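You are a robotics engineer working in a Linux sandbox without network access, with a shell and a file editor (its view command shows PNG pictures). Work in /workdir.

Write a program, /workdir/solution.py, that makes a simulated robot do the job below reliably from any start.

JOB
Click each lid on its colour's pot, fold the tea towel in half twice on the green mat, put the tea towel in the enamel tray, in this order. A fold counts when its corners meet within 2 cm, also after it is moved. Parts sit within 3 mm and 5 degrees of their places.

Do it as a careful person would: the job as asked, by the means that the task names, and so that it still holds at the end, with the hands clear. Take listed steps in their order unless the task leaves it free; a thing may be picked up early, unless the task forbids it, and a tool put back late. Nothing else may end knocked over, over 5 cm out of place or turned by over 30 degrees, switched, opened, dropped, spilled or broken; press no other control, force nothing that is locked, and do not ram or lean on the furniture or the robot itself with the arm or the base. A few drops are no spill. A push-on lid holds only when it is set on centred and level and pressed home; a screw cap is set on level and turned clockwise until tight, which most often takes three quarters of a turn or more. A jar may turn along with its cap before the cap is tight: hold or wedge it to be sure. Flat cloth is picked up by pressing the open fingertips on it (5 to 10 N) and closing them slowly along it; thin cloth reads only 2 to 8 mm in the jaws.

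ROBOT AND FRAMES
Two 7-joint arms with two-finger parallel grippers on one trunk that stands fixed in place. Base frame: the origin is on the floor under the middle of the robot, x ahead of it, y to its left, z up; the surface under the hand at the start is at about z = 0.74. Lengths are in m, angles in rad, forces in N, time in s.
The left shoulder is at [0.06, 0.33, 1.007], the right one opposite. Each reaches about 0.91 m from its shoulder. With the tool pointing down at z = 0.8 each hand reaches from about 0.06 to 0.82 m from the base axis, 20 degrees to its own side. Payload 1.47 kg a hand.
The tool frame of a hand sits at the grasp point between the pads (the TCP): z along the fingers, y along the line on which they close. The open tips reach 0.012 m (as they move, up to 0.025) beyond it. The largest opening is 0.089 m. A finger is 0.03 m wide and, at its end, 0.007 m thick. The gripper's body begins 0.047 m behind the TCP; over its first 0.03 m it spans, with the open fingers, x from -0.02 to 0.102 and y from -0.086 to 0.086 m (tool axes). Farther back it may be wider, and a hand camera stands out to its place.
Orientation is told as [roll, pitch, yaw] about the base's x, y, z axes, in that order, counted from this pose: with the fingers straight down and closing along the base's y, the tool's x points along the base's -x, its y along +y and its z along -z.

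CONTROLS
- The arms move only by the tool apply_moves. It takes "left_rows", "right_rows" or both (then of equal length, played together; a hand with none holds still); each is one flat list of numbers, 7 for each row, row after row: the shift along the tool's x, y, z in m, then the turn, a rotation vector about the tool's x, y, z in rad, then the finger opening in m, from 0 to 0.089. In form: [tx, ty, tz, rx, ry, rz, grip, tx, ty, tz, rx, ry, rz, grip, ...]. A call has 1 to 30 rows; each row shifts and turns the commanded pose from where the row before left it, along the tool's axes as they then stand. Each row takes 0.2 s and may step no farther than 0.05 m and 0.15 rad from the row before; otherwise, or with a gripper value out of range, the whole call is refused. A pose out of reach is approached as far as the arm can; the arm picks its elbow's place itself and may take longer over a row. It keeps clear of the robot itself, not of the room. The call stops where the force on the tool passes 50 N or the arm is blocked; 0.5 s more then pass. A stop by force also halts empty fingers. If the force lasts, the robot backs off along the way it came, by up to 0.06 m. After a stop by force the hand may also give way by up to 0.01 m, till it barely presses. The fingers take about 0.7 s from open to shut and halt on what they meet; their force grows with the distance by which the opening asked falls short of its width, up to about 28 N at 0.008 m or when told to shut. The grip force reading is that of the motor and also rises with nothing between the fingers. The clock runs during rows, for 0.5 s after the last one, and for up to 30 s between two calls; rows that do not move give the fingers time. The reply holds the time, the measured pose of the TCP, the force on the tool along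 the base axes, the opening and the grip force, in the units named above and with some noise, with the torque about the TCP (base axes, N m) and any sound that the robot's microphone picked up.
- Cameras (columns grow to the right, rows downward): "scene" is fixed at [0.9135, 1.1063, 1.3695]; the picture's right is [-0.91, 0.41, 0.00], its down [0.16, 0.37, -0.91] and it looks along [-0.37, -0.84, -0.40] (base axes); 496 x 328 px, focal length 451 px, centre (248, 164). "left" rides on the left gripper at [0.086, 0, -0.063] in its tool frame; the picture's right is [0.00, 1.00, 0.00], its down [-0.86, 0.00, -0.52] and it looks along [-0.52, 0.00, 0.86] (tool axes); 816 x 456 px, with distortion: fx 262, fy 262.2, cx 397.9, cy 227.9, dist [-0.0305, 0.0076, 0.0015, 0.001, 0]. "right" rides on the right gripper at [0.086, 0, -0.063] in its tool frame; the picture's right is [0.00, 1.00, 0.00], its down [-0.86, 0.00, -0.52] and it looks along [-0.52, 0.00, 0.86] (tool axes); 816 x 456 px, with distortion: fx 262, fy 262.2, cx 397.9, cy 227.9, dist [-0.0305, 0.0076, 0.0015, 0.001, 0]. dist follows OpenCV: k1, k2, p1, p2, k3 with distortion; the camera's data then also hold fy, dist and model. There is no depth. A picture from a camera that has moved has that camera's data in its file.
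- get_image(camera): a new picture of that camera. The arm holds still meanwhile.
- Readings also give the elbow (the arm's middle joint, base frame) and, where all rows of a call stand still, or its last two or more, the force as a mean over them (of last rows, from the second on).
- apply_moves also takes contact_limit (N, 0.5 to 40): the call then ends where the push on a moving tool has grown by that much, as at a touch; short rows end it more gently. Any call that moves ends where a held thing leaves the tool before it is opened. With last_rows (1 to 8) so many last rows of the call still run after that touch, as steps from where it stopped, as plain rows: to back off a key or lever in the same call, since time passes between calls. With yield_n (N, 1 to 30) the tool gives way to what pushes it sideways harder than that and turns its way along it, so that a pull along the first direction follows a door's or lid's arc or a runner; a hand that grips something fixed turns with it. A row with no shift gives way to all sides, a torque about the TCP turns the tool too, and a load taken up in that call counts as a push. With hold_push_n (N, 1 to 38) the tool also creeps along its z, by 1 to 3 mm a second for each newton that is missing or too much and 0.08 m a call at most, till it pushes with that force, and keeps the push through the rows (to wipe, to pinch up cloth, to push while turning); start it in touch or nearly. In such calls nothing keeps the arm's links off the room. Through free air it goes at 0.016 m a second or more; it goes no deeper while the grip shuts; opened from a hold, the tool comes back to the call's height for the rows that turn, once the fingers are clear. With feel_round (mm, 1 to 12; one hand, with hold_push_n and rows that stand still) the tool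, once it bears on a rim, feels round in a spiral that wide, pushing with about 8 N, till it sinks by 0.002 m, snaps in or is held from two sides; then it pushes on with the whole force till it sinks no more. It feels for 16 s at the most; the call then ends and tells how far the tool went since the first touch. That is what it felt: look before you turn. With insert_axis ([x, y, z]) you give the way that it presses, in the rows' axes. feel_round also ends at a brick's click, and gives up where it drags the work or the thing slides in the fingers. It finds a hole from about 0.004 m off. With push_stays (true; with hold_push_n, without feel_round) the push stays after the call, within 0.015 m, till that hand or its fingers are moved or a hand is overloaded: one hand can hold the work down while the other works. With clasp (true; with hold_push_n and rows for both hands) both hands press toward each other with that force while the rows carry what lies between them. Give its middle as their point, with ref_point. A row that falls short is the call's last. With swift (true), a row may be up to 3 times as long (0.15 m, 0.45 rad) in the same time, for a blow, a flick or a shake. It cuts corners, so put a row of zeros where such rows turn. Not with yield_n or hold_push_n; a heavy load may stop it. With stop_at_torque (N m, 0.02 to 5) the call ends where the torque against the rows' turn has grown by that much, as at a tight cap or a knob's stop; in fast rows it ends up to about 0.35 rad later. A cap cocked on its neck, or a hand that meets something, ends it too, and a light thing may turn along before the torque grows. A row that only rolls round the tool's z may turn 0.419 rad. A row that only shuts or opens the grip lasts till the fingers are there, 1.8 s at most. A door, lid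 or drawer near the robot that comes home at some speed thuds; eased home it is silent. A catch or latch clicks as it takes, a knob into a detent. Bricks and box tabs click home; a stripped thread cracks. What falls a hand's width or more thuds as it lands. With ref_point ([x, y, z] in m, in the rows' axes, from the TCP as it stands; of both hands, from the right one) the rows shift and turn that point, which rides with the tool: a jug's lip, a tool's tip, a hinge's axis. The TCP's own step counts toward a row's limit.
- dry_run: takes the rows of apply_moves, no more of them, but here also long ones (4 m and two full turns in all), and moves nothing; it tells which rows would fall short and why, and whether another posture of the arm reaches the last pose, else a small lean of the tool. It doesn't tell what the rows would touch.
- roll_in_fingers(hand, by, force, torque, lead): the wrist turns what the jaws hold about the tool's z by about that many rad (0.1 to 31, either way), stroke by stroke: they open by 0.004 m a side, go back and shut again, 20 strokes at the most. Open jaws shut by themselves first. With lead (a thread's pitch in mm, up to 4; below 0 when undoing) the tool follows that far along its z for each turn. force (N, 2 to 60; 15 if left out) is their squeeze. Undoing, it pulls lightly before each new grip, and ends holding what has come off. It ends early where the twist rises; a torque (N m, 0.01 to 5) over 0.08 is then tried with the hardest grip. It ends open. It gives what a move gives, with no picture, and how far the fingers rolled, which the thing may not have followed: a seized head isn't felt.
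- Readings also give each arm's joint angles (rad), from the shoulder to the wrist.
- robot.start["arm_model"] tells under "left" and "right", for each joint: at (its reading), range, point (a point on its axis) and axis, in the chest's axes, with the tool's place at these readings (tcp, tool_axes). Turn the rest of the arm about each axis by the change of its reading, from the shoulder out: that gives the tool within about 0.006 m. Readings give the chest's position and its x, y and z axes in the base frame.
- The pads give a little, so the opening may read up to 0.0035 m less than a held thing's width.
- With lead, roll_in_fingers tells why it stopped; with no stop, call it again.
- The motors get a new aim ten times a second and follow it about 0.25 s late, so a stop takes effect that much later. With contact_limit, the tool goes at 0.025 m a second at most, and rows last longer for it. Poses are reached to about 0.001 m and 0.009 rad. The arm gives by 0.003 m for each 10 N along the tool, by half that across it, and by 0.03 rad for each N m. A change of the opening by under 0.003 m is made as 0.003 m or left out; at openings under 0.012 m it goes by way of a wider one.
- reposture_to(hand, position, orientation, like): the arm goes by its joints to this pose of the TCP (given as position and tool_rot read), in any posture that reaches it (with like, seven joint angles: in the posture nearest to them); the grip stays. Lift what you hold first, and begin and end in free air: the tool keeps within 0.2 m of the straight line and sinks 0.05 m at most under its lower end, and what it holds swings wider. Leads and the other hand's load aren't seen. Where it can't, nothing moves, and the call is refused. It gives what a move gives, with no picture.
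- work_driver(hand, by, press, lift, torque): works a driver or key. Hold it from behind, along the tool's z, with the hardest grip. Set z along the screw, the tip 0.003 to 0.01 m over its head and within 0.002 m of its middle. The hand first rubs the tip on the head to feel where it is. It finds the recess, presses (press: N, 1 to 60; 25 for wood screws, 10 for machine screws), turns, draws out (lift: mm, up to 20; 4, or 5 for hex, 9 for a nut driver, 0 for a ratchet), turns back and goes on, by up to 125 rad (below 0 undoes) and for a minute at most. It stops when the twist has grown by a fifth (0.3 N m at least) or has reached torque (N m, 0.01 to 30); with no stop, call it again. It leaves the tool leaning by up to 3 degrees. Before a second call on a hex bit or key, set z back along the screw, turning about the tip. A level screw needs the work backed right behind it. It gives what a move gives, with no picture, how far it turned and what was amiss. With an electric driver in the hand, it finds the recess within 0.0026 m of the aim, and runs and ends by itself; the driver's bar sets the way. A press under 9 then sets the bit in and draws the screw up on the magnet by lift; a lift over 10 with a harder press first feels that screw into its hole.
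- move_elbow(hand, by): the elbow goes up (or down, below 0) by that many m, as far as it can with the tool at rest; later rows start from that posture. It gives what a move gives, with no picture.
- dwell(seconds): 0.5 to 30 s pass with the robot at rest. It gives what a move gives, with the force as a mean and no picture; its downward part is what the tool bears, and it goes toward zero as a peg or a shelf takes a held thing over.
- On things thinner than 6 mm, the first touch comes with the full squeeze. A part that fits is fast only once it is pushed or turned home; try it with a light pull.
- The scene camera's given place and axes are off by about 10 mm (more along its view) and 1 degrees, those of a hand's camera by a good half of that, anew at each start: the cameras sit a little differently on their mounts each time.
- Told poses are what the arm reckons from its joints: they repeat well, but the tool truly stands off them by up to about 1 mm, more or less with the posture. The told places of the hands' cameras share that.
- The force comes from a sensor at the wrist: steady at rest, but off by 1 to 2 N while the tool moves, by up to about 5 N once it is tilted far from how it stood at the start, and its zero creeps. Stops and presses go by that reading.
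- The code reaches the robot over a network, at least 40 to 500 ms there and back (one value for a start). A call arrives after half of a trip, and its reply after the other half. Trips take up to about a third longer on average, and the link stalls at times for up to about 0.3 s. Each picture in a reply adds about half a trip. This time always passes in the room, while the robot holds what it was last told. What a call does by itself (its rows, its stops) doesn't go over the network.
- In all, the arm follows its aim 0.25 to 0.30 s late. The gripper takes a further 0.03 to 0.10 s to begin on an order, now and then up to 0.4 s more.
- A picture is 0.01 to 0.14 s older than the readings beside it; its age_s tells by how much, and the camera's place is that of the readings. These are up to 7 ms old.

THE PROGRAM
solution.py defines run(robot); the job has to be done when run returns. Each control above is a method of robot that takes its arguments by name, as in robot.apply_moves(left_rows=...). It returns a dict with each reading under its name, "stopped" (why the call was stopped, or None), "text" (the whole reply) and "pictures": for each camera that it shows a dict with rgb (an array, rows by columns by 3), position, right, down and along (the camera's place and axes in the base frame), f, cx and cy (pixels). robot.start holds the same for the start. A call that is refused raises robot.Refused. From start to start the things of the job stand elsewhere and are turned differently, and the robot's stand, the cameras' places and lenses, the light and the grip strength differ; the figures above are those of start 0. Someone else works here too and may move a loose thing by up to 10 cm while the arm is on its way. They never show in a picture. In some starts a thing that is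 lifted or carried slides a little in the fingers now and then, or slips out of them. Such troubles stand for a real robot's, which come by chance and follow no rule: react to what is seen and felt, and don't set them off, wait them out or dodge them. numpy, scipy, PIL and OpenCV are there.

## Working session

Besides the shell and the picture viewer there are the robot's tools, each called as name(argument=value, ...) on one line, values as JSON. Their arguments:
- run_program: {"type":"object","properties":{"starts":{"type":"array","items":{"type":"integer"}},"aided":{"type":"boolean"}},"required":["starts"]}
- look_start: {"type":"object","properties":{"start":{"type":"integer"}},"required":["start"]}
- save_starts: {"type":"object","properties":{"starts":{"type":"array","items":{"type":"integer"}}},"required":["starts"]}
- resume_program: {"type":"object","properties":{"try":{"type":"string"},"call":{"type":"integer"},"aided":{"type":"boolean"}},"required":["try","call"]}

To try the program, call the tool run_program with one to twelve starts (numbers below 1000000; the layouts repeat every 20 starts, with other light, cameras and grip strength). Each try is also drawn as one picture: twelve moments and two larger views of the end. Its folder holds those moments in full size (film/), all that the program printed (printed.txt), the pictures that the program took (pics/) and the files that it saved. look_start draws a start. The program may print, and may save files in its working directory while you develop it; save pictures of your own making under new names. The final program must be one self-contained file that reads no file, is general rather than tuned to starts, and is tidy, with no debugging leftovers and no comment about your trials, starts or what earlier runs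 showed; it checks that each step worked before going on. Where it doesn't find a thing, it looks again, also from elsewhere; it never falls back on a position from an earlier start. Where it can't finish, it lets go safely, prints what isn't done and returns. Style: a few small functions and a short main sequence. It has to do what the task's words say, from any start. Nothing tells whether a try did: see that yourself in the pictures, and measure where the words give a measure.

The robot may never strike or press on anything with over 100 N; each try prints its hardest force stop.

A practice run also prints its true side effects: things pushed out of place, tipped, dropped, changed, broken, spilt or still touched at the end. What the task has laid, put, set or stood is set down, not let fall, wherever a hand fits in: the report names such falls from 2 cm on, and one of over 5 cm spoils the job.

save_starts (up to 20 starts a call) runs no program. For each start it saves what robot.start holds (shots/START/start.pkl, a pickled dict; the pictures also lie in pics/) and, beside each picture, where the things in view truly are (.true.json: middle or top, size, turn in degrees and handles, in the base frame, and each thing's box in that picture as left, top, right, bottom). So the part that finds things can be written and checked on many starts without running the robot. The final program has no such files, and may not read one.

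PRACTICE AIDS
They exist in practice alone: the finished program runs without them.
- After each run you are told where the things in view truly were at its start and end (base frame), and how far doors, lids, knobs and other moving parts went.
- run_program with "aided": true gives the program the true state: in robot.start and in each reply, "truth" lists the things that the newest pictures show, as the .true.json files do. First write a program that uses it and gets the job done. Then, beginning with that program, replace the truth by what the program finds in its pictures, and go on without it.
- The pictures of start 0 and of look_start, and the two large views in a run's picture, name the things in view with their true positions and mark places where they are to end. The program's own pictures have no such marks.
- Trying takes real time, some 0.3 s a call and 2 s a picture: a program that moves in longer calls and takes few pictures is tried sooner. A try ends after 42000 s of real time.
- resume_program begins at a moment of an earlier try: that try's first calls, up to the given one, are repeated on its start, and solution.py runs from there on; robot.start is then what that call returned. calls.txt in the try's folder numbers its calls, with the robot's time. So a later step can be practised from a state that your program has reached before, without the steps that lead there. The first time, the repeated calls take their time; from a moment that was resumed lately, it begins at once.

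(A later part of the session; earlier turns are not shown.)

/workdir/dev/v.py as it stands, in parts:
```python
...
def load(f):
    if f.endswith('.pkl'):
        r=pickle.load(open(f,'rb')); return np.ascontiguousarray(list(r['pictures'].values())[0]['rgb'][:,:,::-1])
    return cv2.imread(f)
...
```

```bash
cd /workdir && ls -la . dev runs && cat dev/lib1.py
```

```text
.:
total 36
drwxr-xr-x  7 agent agent 4096 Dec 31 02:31 .
drwxr-xr-x 22 root  root  4096 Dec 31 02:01 ..
drwxr-xr-x  2 agent agent 4096 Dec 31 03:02 dev
drwxr-xr-x  2 agent agent 4096 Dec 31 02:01 pics
drwxr-xr-x 21 agent agent 4096 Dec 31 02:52 runs
drwxr-xr-x 22 agent agent 4096 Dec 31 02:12 shots
-rw-r--r--  1 agent agent 7970 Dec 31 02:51 solution.py
drwxr-xr-x  3 agent agent 4096 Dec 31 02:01 start0

dev:
total 15644
drwxr-xr-x 2 agent agent    4096 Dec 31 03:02 .
drwxr-xr-x 7 agent agent    4096 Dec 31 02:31 ..
-rw-r--r-- 1 agent agent     956 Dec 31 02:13 e1.py
-rw-r--r-- 1 agent agent     557 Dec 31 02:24 e2.py
-rw-r--r-- 1 agent agent    3329 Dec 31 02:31 e3.py
-rw-r--r-- 1 agent agent    2397 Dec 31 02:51 e4.py
-rw-r--r-- 1 agent agent    1808 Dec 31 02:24 kin.py
-rw-r--r-- 1 agent agent    2821 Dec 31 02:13 lib0.py
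-rw-r--r-- 1 agent agent    5573 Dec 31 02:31 lib1.py
-rw-r--r-- 1 agent agent 3847077 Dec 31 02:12 m_left.png
-rw-r--r-- 1 agent agent 4153298 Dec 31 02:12 m_right.png
-rw-r--r-- 1 agent agent 5452707 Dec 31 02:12 m_scene.png
-rw-r--r-- 1 agent agent    1412 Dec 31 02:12 mont.py
-rw-r--r-- 1 agent agent     834 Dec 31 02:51 t_cal.py
-rw-r--r-- 1 agent agent    1089 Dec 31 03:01 t_col.py
-rw-r--r-- 1 agent agent    1574 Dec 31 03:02 t_lid.py
-rw-r--r-- 1 agent agent     793 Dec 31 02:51 t_z.py
-rw-r--r-- 1 agent agent 2482049 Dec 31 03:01 v.png
-rw-r--r-- 1 agent agent     984 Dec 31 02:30 v.py
-rw-r--r-- 1 agent agent    5434 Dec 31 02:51 vis.py
-rw-r--r-- 1 agent agent    3686 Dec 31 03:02 vis2.py

runs:
total 84
drwxr-xr-x 21 agent agent 4096 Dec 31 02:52 .
drwxr-xr-x  7 agent agent 4096 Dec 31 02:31 ..
drwxr-xr-x  4 agent agent 4096 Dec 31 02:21 002_start0
drwxr-xr-x  4 agent agent 4096 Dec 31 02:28 003_start1
drwxr-xr-x  4 agent agent 4096 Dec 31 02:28 003_start12
drwxr-xr-x  4 agent agent 4096 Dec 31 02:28 003_start14
drwxr-xr-x  4 agent agent 4096 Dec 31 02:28 003_start17
drwxr-xr-x  4 agent agent 4096 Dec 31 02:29 003_start18
drwxr-xr-x  4 agent agent 4096 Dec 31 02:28 003_start4
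drwxr-xr-x  4 agent agent 4096 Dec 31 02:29 003_start6
drwxr-xr-x  4 agent agent 4096 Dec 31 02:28 003_start9
drwxr-xr-x  4 agent agent 4096 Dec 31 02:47 004_start0
drwxr-xr-x  4 agent agent 4096 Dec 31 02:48 004_start14
drwxr-xr-x  4 agent agent 4096 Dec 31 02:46 004_start16
drwxr-xr-x  4 agent agent 4096 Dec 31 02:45 004_start3
drwxr-xr-x  4 agent agent 4096 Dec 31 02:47 004_start4
drwxr-xr-x  4 agent agent 4096 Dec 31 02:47 004_start5
drwxr-xr-x  4 agent agent 4096 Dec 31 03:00 005_start0
drwxr-xr-x  4 agent agent 4096 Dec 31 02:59 005_start13
drwxr-xr-x  4 agent agent 4096 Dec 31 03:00 005_start14
drwxr-xr-x  4 agent agent 4096 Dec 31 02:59 005_start17
import time, pickle
import numpy as np, cv2
from scipy.spatial.transform import Rotation as Rot

DOWN = np.diag([-1.0, 1.0, -1.0])
PI = np.pi
SIDE = {'left': 1, 'right': -1}
def frame(yaw, lean=(0, 0)):
    """lean: horizontal vector, the way the fingertips are swung from straight down, in rad."""
    return Rot.from_rotvec([lean[1], -lean[0], 0]).as_matrix() @ Rot.from_rotvec([0, 0, yaw]).as_matrix() @ DOWN
def P(xyz, yaw, lean=(0, 0)):
    return np.array([*xyz, yaw, *lean], float)

LOG = open('log.txt', 'w')
def log(*a):
    print(*a, file=LOG, flush=True)
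class Bot:
    def __init__(s, robot):
        s.r = robot; s.last = robot.start; s.truth = robot.start.get('truth')
        s.grip = {h: min(0.089, robot.start[h + '_finger_gap']) for h in SIDE}
        for h in SIDE:
            if s.grip[h] < 0.012: s.grip[h] = 0
    def pose(s, h):
        R = Rot.from_euler('xyz', s.last[h + '_tool_rot']).as_matrix()
        z = -R[:, 2]; n = np.hypot(z[0], z[1])
        lean = z[:2] / max(n, 1e-9) * np.arctan2(n, -z[2])
        Y = Rot.from_rotvec([lean[1], -lean[0], 0]).as_matrix().T @ R
        yaw = np.arctan2(Y[1, 0], Y[0, 0])
        q = s.last[h + '_joint angles']; p = s.last[h + '_position']
        guess = np.arctan2(p[1] - 0.33 * SIDE[h], p[0] - 0.06) + SIDE[h] * (PI + q[6])
        yaw += 2 * PI * np.round((guess - yaw) / (2 * PI))
        return P(p, yaw, lean)
    def go(s, step=0.048, grip=None, swift=False, opts={}, **tg):
        hs = list(tg); nw = len(tg[hs[0]]); turn = 0.145
        if swift: step, turn, opts = 0.12, 0.4, dict(opts, swift=True)
        way = {h: [s.pose(h)] + list(tg[h]) for h in hs}
        path = {h: [way[h][0]] for h in hs}
        for i in range(nw):
            n = 1
            for h in hs:
                d = way[h][i + 1] - way[h][i]
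                n = max(n, int(np.ceil(np.linalg.norm(d[:3]) / step)), int(np.ceil(np.linalg.norm(d[3:]) * 1.05 / turn)))
            for h in hs: path[h] += list(np.linspace(way[h][i], way[h][i + 1], n + 1)[1:])
        if grip is not None:
            for h in hs: s.grip[h] = grip[h] if isinstance(grip, dict) else grip
        rows = {h: [s.row(a, b, s.grip[h]) for a, b in zip(path[h], path[h][1:])] for h in hs}
        for k in range(0, len(rows[hs[0]]), 30):
            s.call('apply_moves', **{h + '_rows': [float(v) for r in rows[h][k:k + 30] for v in r] for h in hs}, **opts)
            if s.last['stopped']: break
        return s.last
    def row(s, a, b, g):
        A, B = frame(a[3], a[4:]), frame(b[3], b[4:])
        return [*(A.T @ (b[:3] - a[:3])), *Rot.from_matrix(A.T @ B).as_rotvec(), g]
    def call(s, name, **kw):
        t = time.time()
        r = getattr(s.r, name)(**kw)
        if 'left_position' in r: s.last = r
        hs = [h for h in SIDE if h + '_rows' in kw]
        log(name, 't=%.1f' % s.last['time_s'], 'real %.1f' % (time.time() - t), *['%s %s F%s gap %s %s q%s' % (h[0], s.pose(h).round(3).tolist(), s.last[h + '_wrist_force'], s.last[h + '_finger_gap'], s.last[h + '_gripper_force'], np.round(s.last[h + '_joint angles'], 1).tolist()) for h in hs], r['stopped'] or '', *[l for l in r['text'].split('\n') if 'sound' in l or 'heard' in l])
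        return r
    def fingers(s, gaps, hands, **opts):
        for h in hands: s.grip[h] = gaps[-1]
        return s.call('apply_moves', **{h + '_rows': [v for g in gaps for v in [0, 0, 0, 0, 0, 0, float(g)]] for h in hands}, **opts)
    def pic(s, cam):
        r = s.call('get_image', camera=cam)
        s.truth = r.get('truth')
        s.n = getattr(s, 'n', 0) + 1
        pickle.dump(r, open('shot%02d_%s.pkl' % (s.n, cam), 'wb'))
        T = things(s.truth or [], 'tea towel')
        if T: log('  towel', T[0]['own_corners'], T[0]['top_z'], T[0]['lies_open'])
        return r['pictures'][cam]
def things(truth, name):
    return [t for t in truth if t['name'] == name]

TABLE = 0.74
def shoulder(h): return np.array([0.06, 0.33 * SIDE[h]])
def reach_lean(h, xyz, most=0.69):
    """Least outward lean with which the hand reaches xyz."""
    d = np.array(xyz[:2]) - shoulder(h); r = np.linalg.norm(d)
    for a in np.arange(0, 1.5, 0.02):
        wr = r - 0.247 * np.sin(a) - 0.076 * np.cos(a); wz = xyz[2] - 1.007 + 0.247 * np.cos(a) - 0.076 * np.sin(a)
        if np.hypot(wr, wz) < 0.625: break
    return d / r * a
def at(h, xyz, yaw, lean=None):
    return P(xyz, yaw, reach_lean(h, xyz) if lean is None else lean)
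def yaw_for(h, closing, xy, prefer=None):
    """Yaw with the jaws closing along the angle 'closing', nearest to prefer."""
    d = np.array(xy[:2]) - shoulder(h)
    mid = np.arctan2(d[1], d[0]) + SIDE[h] * PI
    prefer = mid if prefer is None else prefer
    c = [closing - PI / 2 + k * PI for k in range(-4, 5)]
    return min([y for y in c if abs(y - mid) < 2.7], key=lambda y: abs(y - prefer))
def unit(v): return np.array(v, float) / np.linalg.norm(v)
def ang(v): return np.arctan2(v[1], v[0])
def pinch(b, tg, opening=0.045, force=7, n=8, z0=0.772):
    hs = list(tg)
    b.go(**{h: [at(h, [*tg[h][0], 0.85], tg[h][1], reach_lean(h, [*tg[h][0], 0.765]))] for h in hs}, swift=True, grip=opening)
    b.go(**{h: [at(h, [*tg[h][0], z0], tg[h][1], reach_lean(h, [*tg[h][0], 0.765]))] for h in hs}, step=0.03)
    gaps = [opening] * 3 + list(np.linspace(opening, 0, n + 1)[1:]) + [0]
    for h in hs: b.grip[h] = 0
    b.call('apply_moves', **{h + '_rows': [v for i, g in enumerate(gaps) for v in [2e-4 * (-1) ** i, 0, 0, 0, 0, 0, float(g)]] for h in hs}, hold_push_n=force)
def corners(b): return np.array(things(b.truth, 'tea towel')[0]['own_corners'])
```

```bash
cd /workdir && cat dev/vis.py dev/vis2.py dev/t_lid.py
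```

```text
import numpy as np, cv2
from scipy.optimize import least_squares
from scipy.spatial.transform import Rotation as Rot
TABLE = 0.74

class View:
    """A hand camera's picture with its geometry; fix is the mount's error (shift, turn)."""
    def __init__(self, pic, fix=np.zeros(6)):
        self.rgb = pic['rgb']
        self.K = np.array([[pic['f'], 0, pic['cx']], [0, pic.get('fy', pic['f']), pic['cy']], [0, 0, 1.0]])
        self.dist = np.array(pic.get('dist', np.zeros(5)), float)
        self.told_R = Rot.from_matrix(np.array([pic['right'], pic['down'], pic['along']]).T).as_matrix()
        self.told_p = np.array(pic['position'], float)
        self.correct(fix)
    def correct(self, fix):
        self.p = self.told_p + self.told_R @ fix[:3]
        self.R = self.told_R @ Rot.from_rotvec(fix[3:]).as_matrix()
    def pixel(self, pts):
        c = (np.asarray(pts, float) - self.p) @ self.R
        xy = np.clip(c[..., :2] / np.maximum(c[..., 2:], 1e-6), -2.2, 2.2)
        x, y = xy[..., 0], xy[..., 1]
        k1, k2, p1, p2, k3 = self.dist
        r2 = x * x + y * y
        s = 1 + r2 * (k1 + r2 * (k2 + r2 * k3))
        u = x * s + 2 * p1 * x * y + p2 * (r2 + 2 * x * x)
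        v = y * s + p1 * (r2 + 2 * y * y) + 2 * p2 * x * y
        return np.stack([u * self.K[0, 0] + self.K[0, 2], v * self.K[1, 1] + self.K[1, 2]], -1) - HALF
    def rays(self, px):
        n = cv2.undistortPoints(np.asarray(px, float).reshape(-1, 1, 2) + HALF, self.K, self.dist)[:, 0]
        return np.c_[n, np.ones(len(n))]
    def ground(self, rays, z=TABLE):
        d = rays @ self.R.T
        return self.p[:2] + d[:, :2] * ((z - self.p[2]) / np.minimum(d[:, 2:], -1e-3))
    def plan(self, lo, hi, z=TABLE, res=0.001, img=None):
        """The picture redrawn on a level plane: rows along x, columns along y."""
        X, Y = np.meshgrid(np.arange(lo[0], hi[0], res), np.arange(lo[1], hi[1], res), indexing='ij')
        px = self.pixel(np.stack([X, Y, np.full_like(X, z)], -1)).astype(np.float32)
        return cv2.remap(self.rgb if img is None else img, px, None, cv2.INTER_LINEAR)
HALF = 0.0

def sample(img, px):
    px = np.asarray(px, np.float32)
    out = cv2.remap(img, px.reshape(px.shape[0], -1, 2), None, cv2.INTER_LINEAR, borderMode=cv2.BORDER_REPLICATE)
    return out.reshape(px.shape[:-1] + img.shape[2:])

def chroma(rgb, blur=0.8):
    f = cv2.GaussianBlur(rgb.astype(np.float32), (0, 0), blur) + 4
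    return np.log(f[..., 0] / f[..., 1]), np.log(f[..., 2] / f[..., 1]), f[..., 1] - 4

def biggest(mask):
    n, lab, st, _ = cv2.connectedComponentsWithStats(mask.astype(np.uint8), connectivity=4)
    return lab == 1 + np.argmax(st[1:, 4]) if n > 1 else mask.astype(bool)

def mat_edge(view):
    """Rays to the points where green mat meets wood."""
    green = green_mask(view.rgb)
    cs = cv2.findContours(green.astype(np.uint8), cv2.RETR_EXTERNAL, cv2.CHAIN_APPROX_NONE)[0]
    if not cs: return np.zeros((0, 3))
    c = max(cs, key=len)[:, 0].astype(float)
    t = np.roll(c, -4, 0) - np.roll(c, 4, 0)
    n = np.c_[-t[:, 1], t[:, 0]] / np.maximum(np.linalg.norm(t, axis=1), 1e-6)[:, None]
    s = np.arange(-4, 5.01, 0.5)
    prof = sample(view.rgb.astype(np.float32), c[:, None] + s[:, None] * n[:, None])
    red = prof[..., 0] - prof[..., 1]
    inner, outer = red[:, :3].mean(1), red[:, -3:].mean(1)
    share = np.clip((red - inner[:, None]) / np.maximum(outer - inner, 1)[:, None], 0, 1)
    off = s[-1] + 0.25 - 0.5 * share.sum(1)
    o = prof[:, -3:].mean(1) + 4
    h, w = green.shape
    ok = (o[:, 0] > 1.12 * o[:, 1]) & (o[:, 1] > 1.15 * o[:, 2]) & (outer - inner > 25) & (np.abs(c - [w / 2, h / 2]) < [w / 2 - 7, h / 2 - 7]).all(1)
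    return view.rays((c + off[:, None] * n)[ok][::2]) if ok.any() else np.zeros((0, 3))

def turn2(a):
    return np.array([[np.cos(a), -np.sin(a)], [np.sin(a), np.cos(a)]])

MAT_HALF = np.array([0.25, 0.32])
def green_mask(rgb):
    rg, bg, g = chroma(rgb)
    green = (rg < -0.2) & (bg < 0.15) & (bg - rg > 0.12) & (g > 25)
    return biggest(cv2.morphologyEx(green.astype(np.uint8), cv2.MORPH_CLOSE, np.ones((3, 3))))

def calibrate(views):
    """Fits the mat's rectangle and both cameras' mount errors to the mat's edges. views: [(hand, View)]"""
    edges = [mat_edge(v) for _, v in views]
    lo, res = np.array([0.0, -1.0]), 0.004
    green = np.max([v.plan(lo, (1.3, 0.7), res=res, img=green_mask(v.rgb).astype(np.uint8)) for _, v in views], 0)
    c, size, a = cv2.minAreaRect(np.argwhere(biggest(cv2.morphologyEx(green, cv2.MORPH_OPEN, np.ones((7, 7))))).astype(np.float32))
    a = (np.radians(a) + np.pi / 4) % (np.pi / 2) - np.pi / 4
    x = np.r_[np.zeros(12), lo + np.array(c) * res, a, 0, 0]
    def misfit(x):
        out = []
        for (h, v), e in zip(views, edges):
            v.correct(x[:6] if h == 'left' else x[6:12])
            p = v.ground(e)
            d = np.abs((p - x[12:14]) @ turn2(x[14])) - MAT_HALF
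            out.append(d.max(1) * 0.4 / np.linalg.norm(np.c_[p, np.full(len(p), TABLE)] - v.p, axis=1) - x[15 if h == 'left' else 16])
        return np.concatenate(out)
    prior = np.tile([0.005] * 3 + [0.01] * 3, 2)
    for scale in (0.01, 0.003, 0.001, 0.0005):
        def cost(x):
            r = misfit(x) / scale
            return np.r_[np.sign(r) * np.sqrt(np.log1p(r * r)) * 0.5, x[:12] / prior, x[15:] / 0.0003]
        x = least_squares(cost, x, x_scale=0.003, max_nfev=15).x
    r = misfit(x)
    return x, r
from vis import *
# log(red/green), log(blue/green) under white light
TINTS = {'wood': (0.21, -0.31), 'mat': (-0.44, -0.17), 'plain': (0.0, 0.0), 'pink': (0.33, 0.2),
         'green': (-0.48, -0.47), 'red': (0.85, -0.03)}
NAMES = list(TINTS)
LID = (0.021, 0.016, 0.757)
POT = (0.018, 0.028, 0.775)
def white_point(view):
    rg, bg, g = chroma(view.rgb)
    m = green_mask(view.rgb)
    return np.array([np.median(rg[m]), np.median(bg[m])]) - TINTS['mat']
def classify(view, white):
    rg, bg, g = chroma(view.rgb)
    d = [np.hypot(rg - white[0] - a, bg - white[1] - b) for a, b in TINTS.values()]
    lab = np.argmin(d, 0)
    lab[(g < 35) & (np.hypot(rg - white[0], bg - white[1]) < 0.3)] = NAMES.index('plain')
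    return lab.astype(np.uint8), g
def colour_mask(view, colour):
    if colour == 'white': return (view.lab == 2) & (view.g > 85)
    if colour == 'black': return (view.lab == 2) & (view.g < 135)
    return view.lab == NAMES.index(colour)
def disc(r, res):
    k = np.arange(-int(0.036 / res), int(0.036 / res) + 1) * res
    return (np.hypot(*np.meshgrid(k, k)) < r).astype(np.float32)
def spots(view, colour, lo, hi):
    res = 0.002
    own = view.plan(lo, hi, 0.77, res, colour_mask(view, colour).astype(np.float32))
    inner, ring = disc(0.017, res), disc(0.035, res) - disc(0.027, res)
    score = cv2.filter2D(own, -1, inner / inner.sum() - 1.5 * ring / ring.sum())
    out = []
    while score.max() > 0.3 and len(out) < 6:
        i, j = np.unravel_index(score.argmax(), score.shape)
        out.append((lo + np.array([i, j]) * res, score[i, j]))
        cv2.circle(score, (int(j), int(i)), 18, 0, -1)
    return out
RING = np.c_[np.cos(np.arange(96) * np.pi / 48), np.sin(np.arange(96) * np.pi / 48)]
def rims(x, shape):
    r, h, _ = shape
    pts = np.vstack([np.c_[RING * r, np.full(96, s * h / 2)] for s in (1, -1)])
    return Rot.from_rotvec([x[3], x[4], 0]).apply(pts) + x[:3]
def outline_edges(view, pts, colour, span):
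    n = RING[::2]
    px = view.pixel(pts)
    at = px[np.argmax(px @ n.T, 0)]
    s = np.arange(-span - 2.5, span + 2.6, 0.5)
    line = at[:, None] + s[:, None] * n[:, None]
    prof = sample(view.rgb.astype(np.float32), line)
    own = sample(colour_mask(view, colour).astype(np.float32), line)
    back = sample((view.lab < 2).astype(np.float32), line)
    grad = np.linalg.norm(prof[:, 6:-4] - prof[:, 4:-6], axis=2)
    fit = grad * own[:, :-10] * back[:, 10:]
    k = fit.argmax(1)
    w = np.maximum(grad - 0.5 * grad[np.arange(len(k)), k][:, None], 0) * (np.abs(np.arange(grad.shape[1]) - k[:, None]) <= 3)
    off = (w * s[5:-5]).sum(1) / np.maximum(w.sum(1), 1e-6)
    h, wd = view.lab.shape
    ok = (fit.max(1) > 5) & (np.abs(at - [wd / 2, h / 2]) < [wd / 2 - 4, h / 2 - 4]).all(1)
    return n[ok], ((at * n).sum(1) + off)[ok]
def fit_round(views, colour, shape, x, free):
    x0 = np.array(x, float); x = x0.copy()
    sigma = np.array([1, 1, 0.01, 0.5, 0.5]) * free
    for span, scale in ((0.009, 2), (0.005, 1), (0.002, 0.5)):
        edges = [outline_edges(v, rims(x, shape), colour, np.ceil(span * v.K[0, 0] / np.linalg.norm(v.p - x[:3]))) for v in views]
        def misfit(u):
            pts = rims(x0 + u * sigma, shape)
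            return np.concatenate([(v.pixel(pts) @ n.T).max(0) - d for v, (n, d) in zip(views, edges)])
        def cost(u):
            r = misfit(u) / scale
            return np.r_[np.sign(r) * np.sqrt(np.log1p(r * r)), u]
        u = least_squares(cost, (x - x0) / np.maximum(sigma, 1e-9), x_scale=[0.002, 0.002, 0.3, 0.3, 0.3], max_nfev=12).x
        x = x0 + u * sigma
    r = misfit(u)
    return x, np.sum(np.abs(r) < 0.7) / (48 * len(views)), (np.median(r) if len(r) else 0)
import sys,glob,pickle,time,json; sys.path.insert(0,'dev')
from vis2 import *
np.set_printoptions(precision=1,suppress=True,linewidth=200,sign=' ')
for d in sorted(glob.glob('runs/005*'))+sorted(glob.glob('runs/003*')):
    s=int(d.split('start')[1]); st=pickle.load(open(f'shots/{s}/start.pkl','rb'))
    V=[(h,View(st['pictures'][h])) for h in('left','right')]
    for f in sorted(glob.glob(d+'/shot*.pkl'))[:7]:
        r=pickle.load(open(f,'rb')); h=f.split('_')[-1][:-4]; V.append((h,View(r['pictures'][h])))
    T=r['truth']; mat=np.array([t for t in T if t['name']=='green mat'][0]['top'])
    L=sorted([t for t in T if t['name']=='pot lid'],key=lambda t:t['centre'][1])
    x,r=calibrate(V)
    LV=[v for h,v in V if h=='left']; white=white_point(max(LV,key=lambda v:green_mask(v.rgb).sum()))
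    for v in LV: v.lab,v.g=classify(v,white)
    print(d,'mat',(x[12:14]-mat[:2])*1e3,x[:6]*1e3)
    t0=time.time()
    for colour,lid,slot in zip(('pink','black','green','red','white'),L,(0,2,-1,-2,1)):
        pot=mat[:2]+[-0.115,0.49+slot*0.055]
        sp=spots(LV[-1],colour,mat[:2]+[-0.3,0.2],mat[:2]+[0.1,0.8]) if '005' in d else []
        a,qa,ma=fit_round(LV[1:],colour,LID,[*(np.array(lid['centre'][:2])+0.003),0.757,0,0],np.ones(5))
        b,qb,mb=fit_round(LV[1:],colour,POT,[*(pot+0.003),0.775,0,0],np.array([1,1,1,0,0]))
        print('  %5s lid'%colour,(a[:3]-lid['centre'])*1e3,'tilt %2.0f/%2d q%.2f %.1f'%(np.degrees(np.hypot(*a[3:])),lid['tilt'],qa,ma),'pot',(b[:3]-[*pot,0.775])*1e3,'q%.2f %.1f'%(qb,mb),['%.2f'%q for _,q in sp])
print(time.time()-t0)
```

```bash
cd /workdir && cat dev/e3.py dev/e4.py dev/v.py; cat shots/0/*.true.json | head -c 5000
```

```text
def run(robot):
    b = Bot(robot)
    mat = np.array(things(b.truth, 'green mat')[0]['top'])
    xn, yl = mat[0] - 0.25, mat[1] + 0.32
    var = int(round(robot.start['left_position'][0] * 1e4)) % 2
    log('variant', var)
    xw = max(xn + 0.14, 0.42)
    park = at('left', [xw + 0.02, yl + 0.12, 1.05], 3 * PI / 2)
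    b.go(left=[park], right=[at('right', [mat[0], mat[1] - 0.1, 1.1], -PI)], swift=True)
    b.pic('right')
    C = corners(b); m = np.array(things(b.truth, 'tea towel')[0]['centre'])
    d = unit((m - C[1])[:2]); p = C[1, :2] + 0.022 * d
    pinch(b, {'right': (p, yaw_for('right', ang(d) + var * PI / 2, p))}, z0=0.778)
    b.pic('right')
    y0 = b.pose('right')[3]
    yr = yaw_for('right', PI / 2 + var * PI / 2, [xw, yl - 0.3], -1.25 * PI)
    b.go(right=[at('right', [p[0] - 0.05, p[1] + 0.1, 1.05], y0), at('right', [xw, yl - 0.08, 1.31], yr)])
    b.pic('left')
    b.go(right=[at('right', [xw, yl - 0.06, 1.22], yr), at('right', [xw, yl - 0.56, 0.80], yr)])
    b.pic('left')
    C = corners(b); R = b.pose('right')
    k = np.argmax(np.linalg.norm(C - R[:3], axis=1)); log('tail', k, np.linalg.norm(C[k] - R[:3]))
    d = unit((R[:3] - C[k])[:2]); p = C[k, :2] + 0.022 * d
    pinch(b, {'left': (p, yaw_for('left', ang(d) + var * PI / 2, p, 1.25 * PI))})
    b.pic('left')
    ylf = yaw_for('left', PI / 2 + var * PI / 2, p, 1.25 * PI)
    xb = max(xn + 0.04, 0.34)
    span = np.linalg.norm(b.pose('left')[:3] - b.pose('right')[:3]); log('span', span)
    a, c = yl - 0.05, yl - 0.05 - span
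    b.go(left=[at('left', [xb + 0.2, a, 1.05], ylf)], right=[at('right', [xb + 0.2, c, 1.05], yr)])
    b.go(right=[at('right', [xb + 0.2, c - 0.06, 1.05], yr)], step=0.005, opts=dict(contact_limit=2.5))
    b.pic('scene'); b.pic('right')
    c = b.pose('right')[1] + 0.008; log('span', a - c)
    b.go(left=[at('left', [xb + 0.26, a, 1.02], ylf), at('left', [xb, a, 0.785], ylf)], right=[at('right', [xb + 0.26, c, 1.02], yr), at('right', [xb, c, 0.785], yr)])
    b.fingers([0.05], ['right'])
    b.go(right=[at('right', [xb, c, 0.9], yr), at('right', [xb + 0.25, c + 0.15, 1.05], -PI)], swift=True)
    b.pic('right')
    C = corners(b); L = b.pose('left')
    k2 = max([(k + 1) % 4, (k + 3) % 4], key=lambda i: np.linalg.norm(C[i] - L[:3]))
    d = unit(unit((C[(k2 + 1) % 4] - C[k2])[:2]) + unit((C[(k2 + 3) % 4] - C[k2])[:2])); p = C[k2, :2] + 0.022 * d
    y0 = yaw_for('right', ang(d) + var * PI / 2, p)
    pinch(b, {'right': (p, y0)})
    b.pic('right')
    span = np.linalg.norm(b.pose('left')[:3] - b.pose('right')[:3]); log('span', span)
    c = a - span
    y1 = y0 + (-PI / 2 - ang((b.pose('right') - L)[:2]))
    b.go(left=[at('left', [xb + 0.2, a, 1.1], ylf)], right=[at('right', [xb + 0.2, c, 1.1], y1)])
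    b.go(right=[at('right', [xb + 0.2, c - 0.05, 1.1], y1)], step=0.005, opts=dict(contact_limit=2.5))
    b.pic('scene'); b.pic('right'); b.pic('left')
    c = b.pose('right')[1] + 0.008; log('span', a - c)
    b.go(left=[at('left', [xb + 0.32, a, 1.05], ylf), at('left', [xb, a, 0.78], ylf)], right=[at('right', [xb + 0.32, c, 1.05], y1), at('right', [xb, c, 0.78], y1)])
    b.fingers([0.05], ['left', 'right'])
    b.go(left=[at('left', [xb, a, 0.9], ylf), park], right=[at('right', [xb, c, 0.9], y1), at('right', [xb + 0.25, yl - 0.28, 1.1], -PI)], swift=True)
    b.pic('right')
def run(robot):
    b = Bot(robot)
    mat = np.array(things(b.truth, 'green mat')[0]['top'])
    xn, yl = mat[0] - 0.25, mat[1] + 0.32
    var = int(round(robot.start['left_position'][0] * 1e4)) % 3
    pots = mat[:2] + [-0.115, 0.49]
    b.go(left=[at('left', [xn + 0.15, yl + 0.05, 1.05], PI / 2)], right=[at('right', [max(xn + 0.15, 0.4), mat[1] - 0.1, 1.1], -PI / 2)], swift=True)
    b.pic('right'); b.pic('left')
    b.go(left=[at('left', [xn + 0.15, yl + 0.02, 1.0], PI)], right=[at('right', [mat[0], mat[1], 1.15], -PI)], swift=True)
    b.pic('right'); b.pic('left')
    b.go(left=[at('left', [xn + 0.15, yl + 0.05, 0.95], 1.5 * PI)], right=[at('right', [xn + 0.2, mat[1] - 0.1, 0.98], -1.5 * PI)], swift=True)
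    b.pic('right'); b.pic('left')
    b.go(left=[at('left', [xn + 0.08, pots[1], 1.0], PI)], right=[at('right', [xn + 0.2, mat[1] - 0.1, 1.1], -PI)], swift=True)
    b.pic('left')
    lids = sorted([t for t in things(b.truth, 'pot lid')], key=lambda t: t['centre'][1])
    log([(t['centre'], t['tilt']) for t in lids])
    for k, (lid, slot) in enumerate(zip(lids, (0, 2, -1, -2, 1))):
        if lid['tilt'] > 2: continue
        c = lid['centre']; yaw = PI / 2 if c[1] > pots[1] else 1.5 * PI
        yaw = PI / 2
        b.go(left=[P([c[0], c[1], 0.86], yaw)], swift=True, grip=0.06)
        b.pic('left')
        b.go(left=[P([c[0], c[1], 0.7745], yaw)], step=0.03)
        b.fingers([0.03], ['left'])
        off = np.array([[1, 0], [0, 1], [-0.7, -0.7]][var]) * 0.001 * [0, 1.5, 2.5, 3.5, 5][k]
        p = pots + [0, slot * 0.055]
        log('LID', k, 'off', off)
        b.go(left=[P([c[0], c[1], 0.85], yaw), P([p[0], p[1] + 0.03, 0.85], yaw)])
        b.pic('left')
        p = p + off
        b.go(left=[P([*p, 0.84], yaw), P([*p, 0.82], yaw)], step=0.02)
        b.go(left=[P([*p, 0.79], yaw)], step=0.003, opts=dict(contact_limit=4))
        b.call('apply_moves', left_rows=[0, 0, 0, 0, 0, 0, 0.03] * 6, hold_push_n=15)
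        b.call('apply_moves', left_rows=[0, 0, 0, 0, 0, 0, 0.03] * 6, hold_push_n=36)
        log(b.last['text'].split('chest axes')[1].replace('\n', ' | ')[50:])
        b.fingers([0.055], ['left'])
        b.go(left=[P([*p, 0.86], yaw)])
        b.pic('left')
        log('RESULT', [((np.array(t['centre']) - [*(p - off), 0]).round(3).tolist(), t['tilt']) for t in things(b.truth, 'pot lid') if np.linalg.norm(t['centre'][:2] - p) < 0.03])
import sys, pickle, cv2, numpy as np
def load(f):
    if f.endswith('.pkl'):
        r=pickle.load(open(f,'rb')); return np.ascontiguousarray(list(r['pictures'].values())[0]['rgb'][:,:,::-1])
    return cv2.imread(f)
def sheet(ims,cols=2,sc=1.0,labels=None,out='/workdir/dev/v.png'):
    h=max(i.shape[0] for i in ims); w=max(i.shape[1] for i in ims); o=[]
    for k,i in enumerate(ims):
        c=np.zeros((h,w,3),np.uint8); c[:i.shape[0],:i.shape[1]]=i
        c=cv2.resize(c,None,fx=sc,fy=sc,interpolation=cv2.INTER_AREA if sc<1 else cv2.INTER_CUBIC)
        if labels: cv2.putText(c,labels[k],(4,14),0,0.45,(0,0,255),1,cv2.LINE_AA)
        o.append(c)
    while len(o)%cols: o.append(np.zeros_like(o[0]))
    cv2.imwrite(out,np.vstack([np.hstack(o[i:i+cols]) for i in range(0,len(o),cols)]))
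if __name__=='__main__':
    fs=sys.argv[3:]
    sheet([load(f) for f in fs],int(sys.argv[1]),float(sys.argv[2]),[f.replace('runs/','').replace('.pkl','').replace('.png','') for f in fs])cat: 'shots/0/*.true.json': No such file or directory
```

```bash
cd /workdir && ls shots/0 shots/0/* runs/004_start4; python3 - <<'E'
import pickle,json
r=pickle.load(open('runs/004_start4/shot09_right.pkl','rb')) if 0 else None
import glob
f=sorted(glob.glob('runs/004_start4/shot*'))[-1]
r=pickle.load(open(f,'rb'))
for t in r['truth']: print(t)
print(r['text'])
E
cat runs/004_start4/log.txt | cut -c1-260
```

```text
shots/0/start.pkl

runs/004_start4:
calls.txt
film
film.png
log.txt
pics
printed.txt
shot01_right.pkl
shot02_right.pkl
shot03_left.pkl
shot04_left.pkl
shot05_left.pkl
shot06_scene.pkl
shot07_right.pkl
shot08_right.pkl
shot09_right.pkl
shot10_scene.pkl
shot11_right.pkl
shot12_left.pkl
shot13_right.pkl
solution.py

shots/0:
pics
start.pkl

shots/0/pics:
000_left.json
000_left.png
000_left.true.json
000_right.json
000_right.png
000_right.true.json
000_scene.json
000_scene.png
000_scene.true.json
{'name': 'pot lid', 'centre': [0.307, 0.209, 0.757], 'size': [0.042, 0.042, 0.016], 'yaw': -90.0, 'tilt': 0, 'foot_top_z': [0.749, 0.765]}
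{'name': 'pot lid', 'centre': [0.276, 0.415, 0.755], 'size': [0.042, 0.042, 0.016], 'yaw': 94.0, 'tilt': 20, 'foot_top_z': [0.737, 0.772]}
{'name': 'pot lid', 'centre': [0.308, 0.125, 0.757], 'size': [0.042, 0.042, 0.016], 'yaw': -91.0, 'tilt': 0, 'foot_top_z': [0.749, 0.765]}
{'name': 'pot lid', 'centre': [0.307, 0.27, 0.757], 'size': [0.042, 0.042, 0.016], 'yaw': -90.0, 'tilt': 0, 'foot_top_z': [0.749, 0.765]}
{'name': 'pot lid', 'centre': [0.268, 0.331, 0.755], 'size': [0.042, 0.042, 0.016], 'yaw': 110.0, 'tilt': 22, 'foot_top_z': [0.737, 0.772]}
{'name': 'tea towel', 'centre': [0.459, -0.113, 0.743], 'corners': [[0.298, 0.066, 0.741], [0.331, -0.341, 0.741], [0.612, -0.313, 0.741], [0.573, 0.119, 0.758]], 'top_z': 0.768, 'own_corners': [[0.573, 0.119, 0.758], [0.583, -0.31, 0.748], [0.331, -0.341, 0.741], [0.302, 0.047, 0.763]], 'lies_open': 0.91}
{'name': 'green mat', 'top': [0.5, -0.22, 0.74], 'size': [0.64, 0.5], 'yaw': 90.0}
{'name': 'enamel tray', 'top': [0.55, 0.27, 0.753], 'size': [0.29, 0.224], 'yaw': -90.0}
{'name': 'finger paint set', 'centre': [0.385, 0.27, 0.769], 'size': [0.29, 0.056, 0.04], 'yaw': -90.0, 'tilt': 0, 'foot_top_z': [0.749, 0.789]}
{'name': 'finger paint board', 'centre': [0.475, 0.27, 0.744], 'size': [0.32, 0.4, 0.009], 'yaw': -90.0, 'tilt': 0, 'foot_top_z': [0.74, 0.749]}
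{'name': 'enamel tray', 'centre': [0.55, 0.27, 0.761], 'size': [0.3, 0.235, 0.025], 'yaw': -90.0, 'tilt': 0, 'foot_top_z': [0.749, 0.774]}
taken
variant 0
apply_moves t=3.4 real 10.3 l [0.44, 0.22, 1.05, 4.716, 0.0, -0.003] F[-0.1, -0.2, -0.2] gap 0.089 0.2 q[0.4, -0.3, -0.1, 2.1, -0.0, 1.3, 1.9] r [0.5, -0.321, 1.1, -3.14, -0.0, 0.002] F[-0.1, 0.1, -0.2] gap 0.089 0.0 q[0.1, -0.1, -0.0, 1.8, -0.0, 1.5, 0.0] 
get_image t=3.4 real 2.3 
  towel [[0.388, -0.371, 0.741], [0.472, -0.528, 0.745], [0.419, -0.448, 0.804], [0.272, -0.313, 0.741]] 0.81 0.28
apply_moves t=4.8 real 4.7 r [0.458, -0.51, 0.852, -2.475, -0.0, 0.005] F[0.2, -0.2, 0.1] gap 0.0451 0.1 q[-0.1, 0.1, -0.3, 2.3, 0.0, 0.8, -1.1] 
apply_moves t=6.0 real 9.2 r [0.457, -0.512, 0.777, -2.468, 0.002, -0.007] F[0.2, -0.1, 0.1] gap 0.0451 0.2 q[-0.1, 0.2, -0.3, 2.4, 0.1, 0.5, -1.2] 
apply_moves t=11.3 real 77.8 r [0.46, -0.513, 0.767, -2.471, 0.005, -0.011] F[0.7, 0.0, 6.8] gap 0.0032 28.1 q[-0.1, 0.3, -0.3, 2.4, 0.1, 0.5, -1.2] 
get_image t=11.3 real 3.4 
  towel [[0.388, -0.371, 0.741], [0.456, -0.517, 0.741], [0.426, -0.501, 0.788], [0.272, -0.313, 0.741]] 0.809 0.3
apply_moves t=15.8 real 73.4 r [0.42, 0.019, 1.309, -3.141, 0.226, 0.223] F[0.0, 0.4, -0.6] gap 0.0029 28.0 q[0.3, 0.1, 0.6, 1.0, -0.1, 1.7, 0.8] 
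get_image t=15.8 real 3.3 
  towel [[0.496, 0.089, 0.894], [0.419, 0.023, 1.283], [0.484, 0.07, 1.069], [0.354, 0.081, 0.814]] 1.303 0.11
apply_moves t=20.6 real 92.7 r [0.42, -0.458, 0.799, -3.138, -0.002, 0.006] F[0.0, 0.1, -0.1] gap 0.0029 28.0 q[-0.2, 0.0, -0.1, 2.6, 0.0, 0.6, -0.4] 
get_image t=20.6 real 4.3 
  towel [[0.456, -0.069, 0.746], [0.413, -0.459, 0.773], [0.456, -0.243, 0.744], [0.366, 0.001, 0.741]] 0.795 0.38
tail 3 0.4661121753397995
apply_moves t=22.2 real 25.7 l [0.369, -0.021, 0.849, 3.255, 0.001, 0.009] F[0.0, -0.6, -0.2] gap 0.0451 0.0 q[0.8, 0.2, 0.1, 2.2, -0.0, 0.8, 1.0] 
apply_moves t=23.6 real 20.0 l [0.367, -0.021, 0.771, 3.258, 0.002, -0.003] F[-0.1, -0.1, -0.7] gap 0.0451 0.1 q[0.8, 0.3, 0.1, 2.3, -0.1, 0.6, 1.0] 
apply_moves t=32.4 real 141.6 l [0.369, -0.023, 0.766, 3.257, 0.005, -0.011] F[0.1, -2.1, 5.9] gap 0.0026 14.8 q[0.8, 0.3, 0.1, 2.3, -0.1, 0.5, 1.0] 
get_image t=32.4 real 3.8 
  towel [[0.456, -0.068, 0.746], [0.413, -0.459, 0.773], [0.457, -0.242, 0.744], [0.371, -0.023, 0.743]] 0.795 0.37
span 0.43898170804715775
apply_moves t=35.6 real 35.1 l [0.54, 0.051, 1.045, 3.149, -0.005, 0.004] F[-0.1, -0.6, -0.1] gap 0.0026 14.7 q[0.5, 0.3, 0.0, 1.5, -0.0, 1.4, 0.5] r [0.539, -0.39, 1.05, -3.147, -0.002, 0.002] F[0.1, 0.4, -0.3] gap 0.0029 28.3 q[-0.1, 0.0, 0.0, 1.8, 0.0, 1.3,
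apply_moves t=38.4 real 38.6 r [0.54, -0.431, 1.05, -3.147, 0.002, -0.003] F[0.2, 2.3, -0.2] gap 0.0029 27.9 q[-0.2, 0.0, -0.0, 1.8, -0.0, 1.3, -0.2] stopped in row 11 (right hand): the force on the tool changed by as much as was asked; the commanded pose now 
get_image t=38.4 real 3.0 
  towel [[0.533, -0.092, 0.801], [0.533, -0.432, 1.024], [0.571, -0.289, 0.853], [0.541, 0.05, 1.022]] 1.046 0.25
get_image t=38.4 real 3.4 
  towel [[0.529, -0.092, 0.801], [0.533, -0.432, 1.024], [0.577, -0.29, 0.855], [0.541, 0.05, 1.022]] 1.046 0.25
span 0.4729
apply_moves t=41.3 real 34.9 l [0.339, 0.05, 0.785, 3.142, 0.004, 0.0] F[-0.1, -1.7, -0.2] gap 0.0026 14.6 q[0.6, 0.1, 0.1, 2.5, -0.0, 0.5, 0.8] r [0.34, -0.424, 0.784, -3.136, 0.002, 0.0] F[0.2, 1.7, -0.4] gap 0.0029 28.0 q[-0.2, -0.2, -0.1, 2.9, -0.0, 0.5, -
apply_moves t=42.6 real 18.5 r [0.34, -0.425, 0.785, -3.136, -0.0, 0.002] F[0.2, 0.1, -0.2] gap 0.0496 0.0 q[-0.2, -0.2, -0.1, 2.9, -0.0, 0.5, -0.3] 
apply_moves t=44.8 real 29.1 r [0.589, -0.273, 1.05, -3.14, 0.0, -0.002] F[0.1, 0.1, -0.2] gap 0.0496 0.1 q[-0.0, 0.2, 0.2, 1.6, -0.0, 1.4, 0.1] 
get_image t=44.8 real 3.5 
  towel [[0.531, -0.064, 0.746], [0.288, -0.415, 0.741], [0.509, -0.298, 0.743], [0.342, 0.05, 0.763]] 0.781 0.52
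apply_moves t=46.4 real 20.8 r [0.488, -0.291, 0.85, -1.883, 0.004, 0.001] F[-0.2, 0.1, -0.1] gap 0.0445 0.0 q[-0.1, 0.0, 0.2, 2.4, -0.0, 0.7, -1.2] 
apply_moves t=48.5 real 29.1 r [0.489, -0.29, 0.772, -1.896, -0.005, -0.002] F[0.1, -0.1, -0.2] gap 0.0445 0.0 q[-0.1, 0.2, 0.2, 2.4, -0.1, 0.5, -1.1] 
apply_moves t=57.5 real 81.5 r [0.49, -0.29, 0.766, -1.895, -0.003, 0.001] F[-2.1, 0.7, 8.6] gap 0.0016 13.4 q[-0.1, 0.3, 0.2, 2.4, -0.1, 0.5, -1.1] 
get_image t=57.5 real 3.1 
  towel [[0.531, -0.064, 0.746], [0.289, -0.414, 0.741], [0.491, -0.288, 0.743], [0.342, 0.05, 0.763]] 0.781 0.52
span 0.3722294722345344
apply_moves t=60.1 real 21.5 l [0.541, 0.052, 1.099, 3.138, -0.0, -0.0] F[-0.1, -0.1, -0.4] gap 0.0026 15.2 q[0.5, 0.3, 0.1, 1.3, -0.0, 1.6, 0.5] r [0.539, -0.322, 1.097, -2.304, -0.003, -0.007] F[0.2, 0.2, -0.3] gap 0.0016 13.3 q[-0.1, 0.0, 0.1, 1.7, -0.0, 1.
apply_moves t=62.3 real 17.7 r [0.54, -0.348, 1.098, -2.309, 0.003, 0.004] F[0.1, 2.6, -0.1] gap 0.0016 13.3 q[-0.1, 0.0, 0.1, 1.7, 0.0, 1.5, -0.9] stopped in row 8 (right hand): the force on the tool changed by as much as was asked; the commanded pose now lie
get_image t=62.3 real 1.6 
  towel [[0.511, 0.097, 0.812], [0.524, -0.325, 0.768], [0.541, -0.347, 1.075], [0.542, 0.049, 1.076]] 1.095 0.13
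get_image t=62.3 real 2.5 
  towel [[0.507, 0.097, 0.812], [0.527, -0.326, 0.768], [0.54, -0.347, 1.075], [0.542, 0.049, 1.076]] 1.095 0.14
get_image t=62.3 real 2.6 
  towel [[0.502, 0.097, 0.812], [0.541, -0.326, 0.767], [0.541, -0.347, 1.075], [0.542, 0.049, 1.076]] 1.095 0.13
span 0.39039999999999997
apply_moves t=65.9 real 27.4 l [0.34, 0.051, 0.78, 3.143, -0.003, -0.002] F[0.0, -0.6, -0.1] gap 0.0026 28.4 q[0.6, 0.1, 0.2, 2.5, -0.0, 0.5, 0.8] r [0.337, -0.341, 0.78, -2.309, -0.003, -0.0] F[0.1, 0.8, 0.0] gap 0.0016 13.6 q[-0.1, -0.2, 0.1, 2.9, 0.0, 0.4, 
apply_moves t=67.3 real 10.0 l [0.34, 0.051, 0.78, 3.143, -0.003, -0.002] F[-0.2, -0.1, -0.1] gap 0.0499 0.1 q[0.6, 0.1, 0.2, 2.5, -0.0, 0.5, 0.8] r [0.338, -0.341, 0.78, -2.309, -0.003, -0.0] F[0.0, 0.0, -0.1] gap 0.0506 0.0 q[-0.1, -0.2, 0.1, 2.9, 0.0, 0.4, 
apply_moves t=70.3 real 13.8 l [0.439, 0.218, 1.051, 4.712, 0.005, -0.0] F[0.0, -0.2, -0.3] gap 0.0499 0.0 q[0.2, -0.3, 0.1, 2.1, 0.0, 1.3, 1.8] r [0.59, -0.18, 1.1, -3.138, 0.002, 0.0] F[0.1, 0.2, -0.1] gap 0.0506 0.0 q[-0.0, 0.3, 0.4, 1.3, -0.1, 1.6, 0.3] 
get_image t=70.3 real 2.0 
  towel [[0.573, 0.119, 0.758], [0.583, -0.31, 0.748], [0.331, -0.341, 0.741], [0.302, 0.047, 0.763]] 0.768 0.91
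```

```bash
cd /workdir && python3 dev/v.py 3 0.75 runs/004_start4/shot*.pkl
```

```text
(no output)
```

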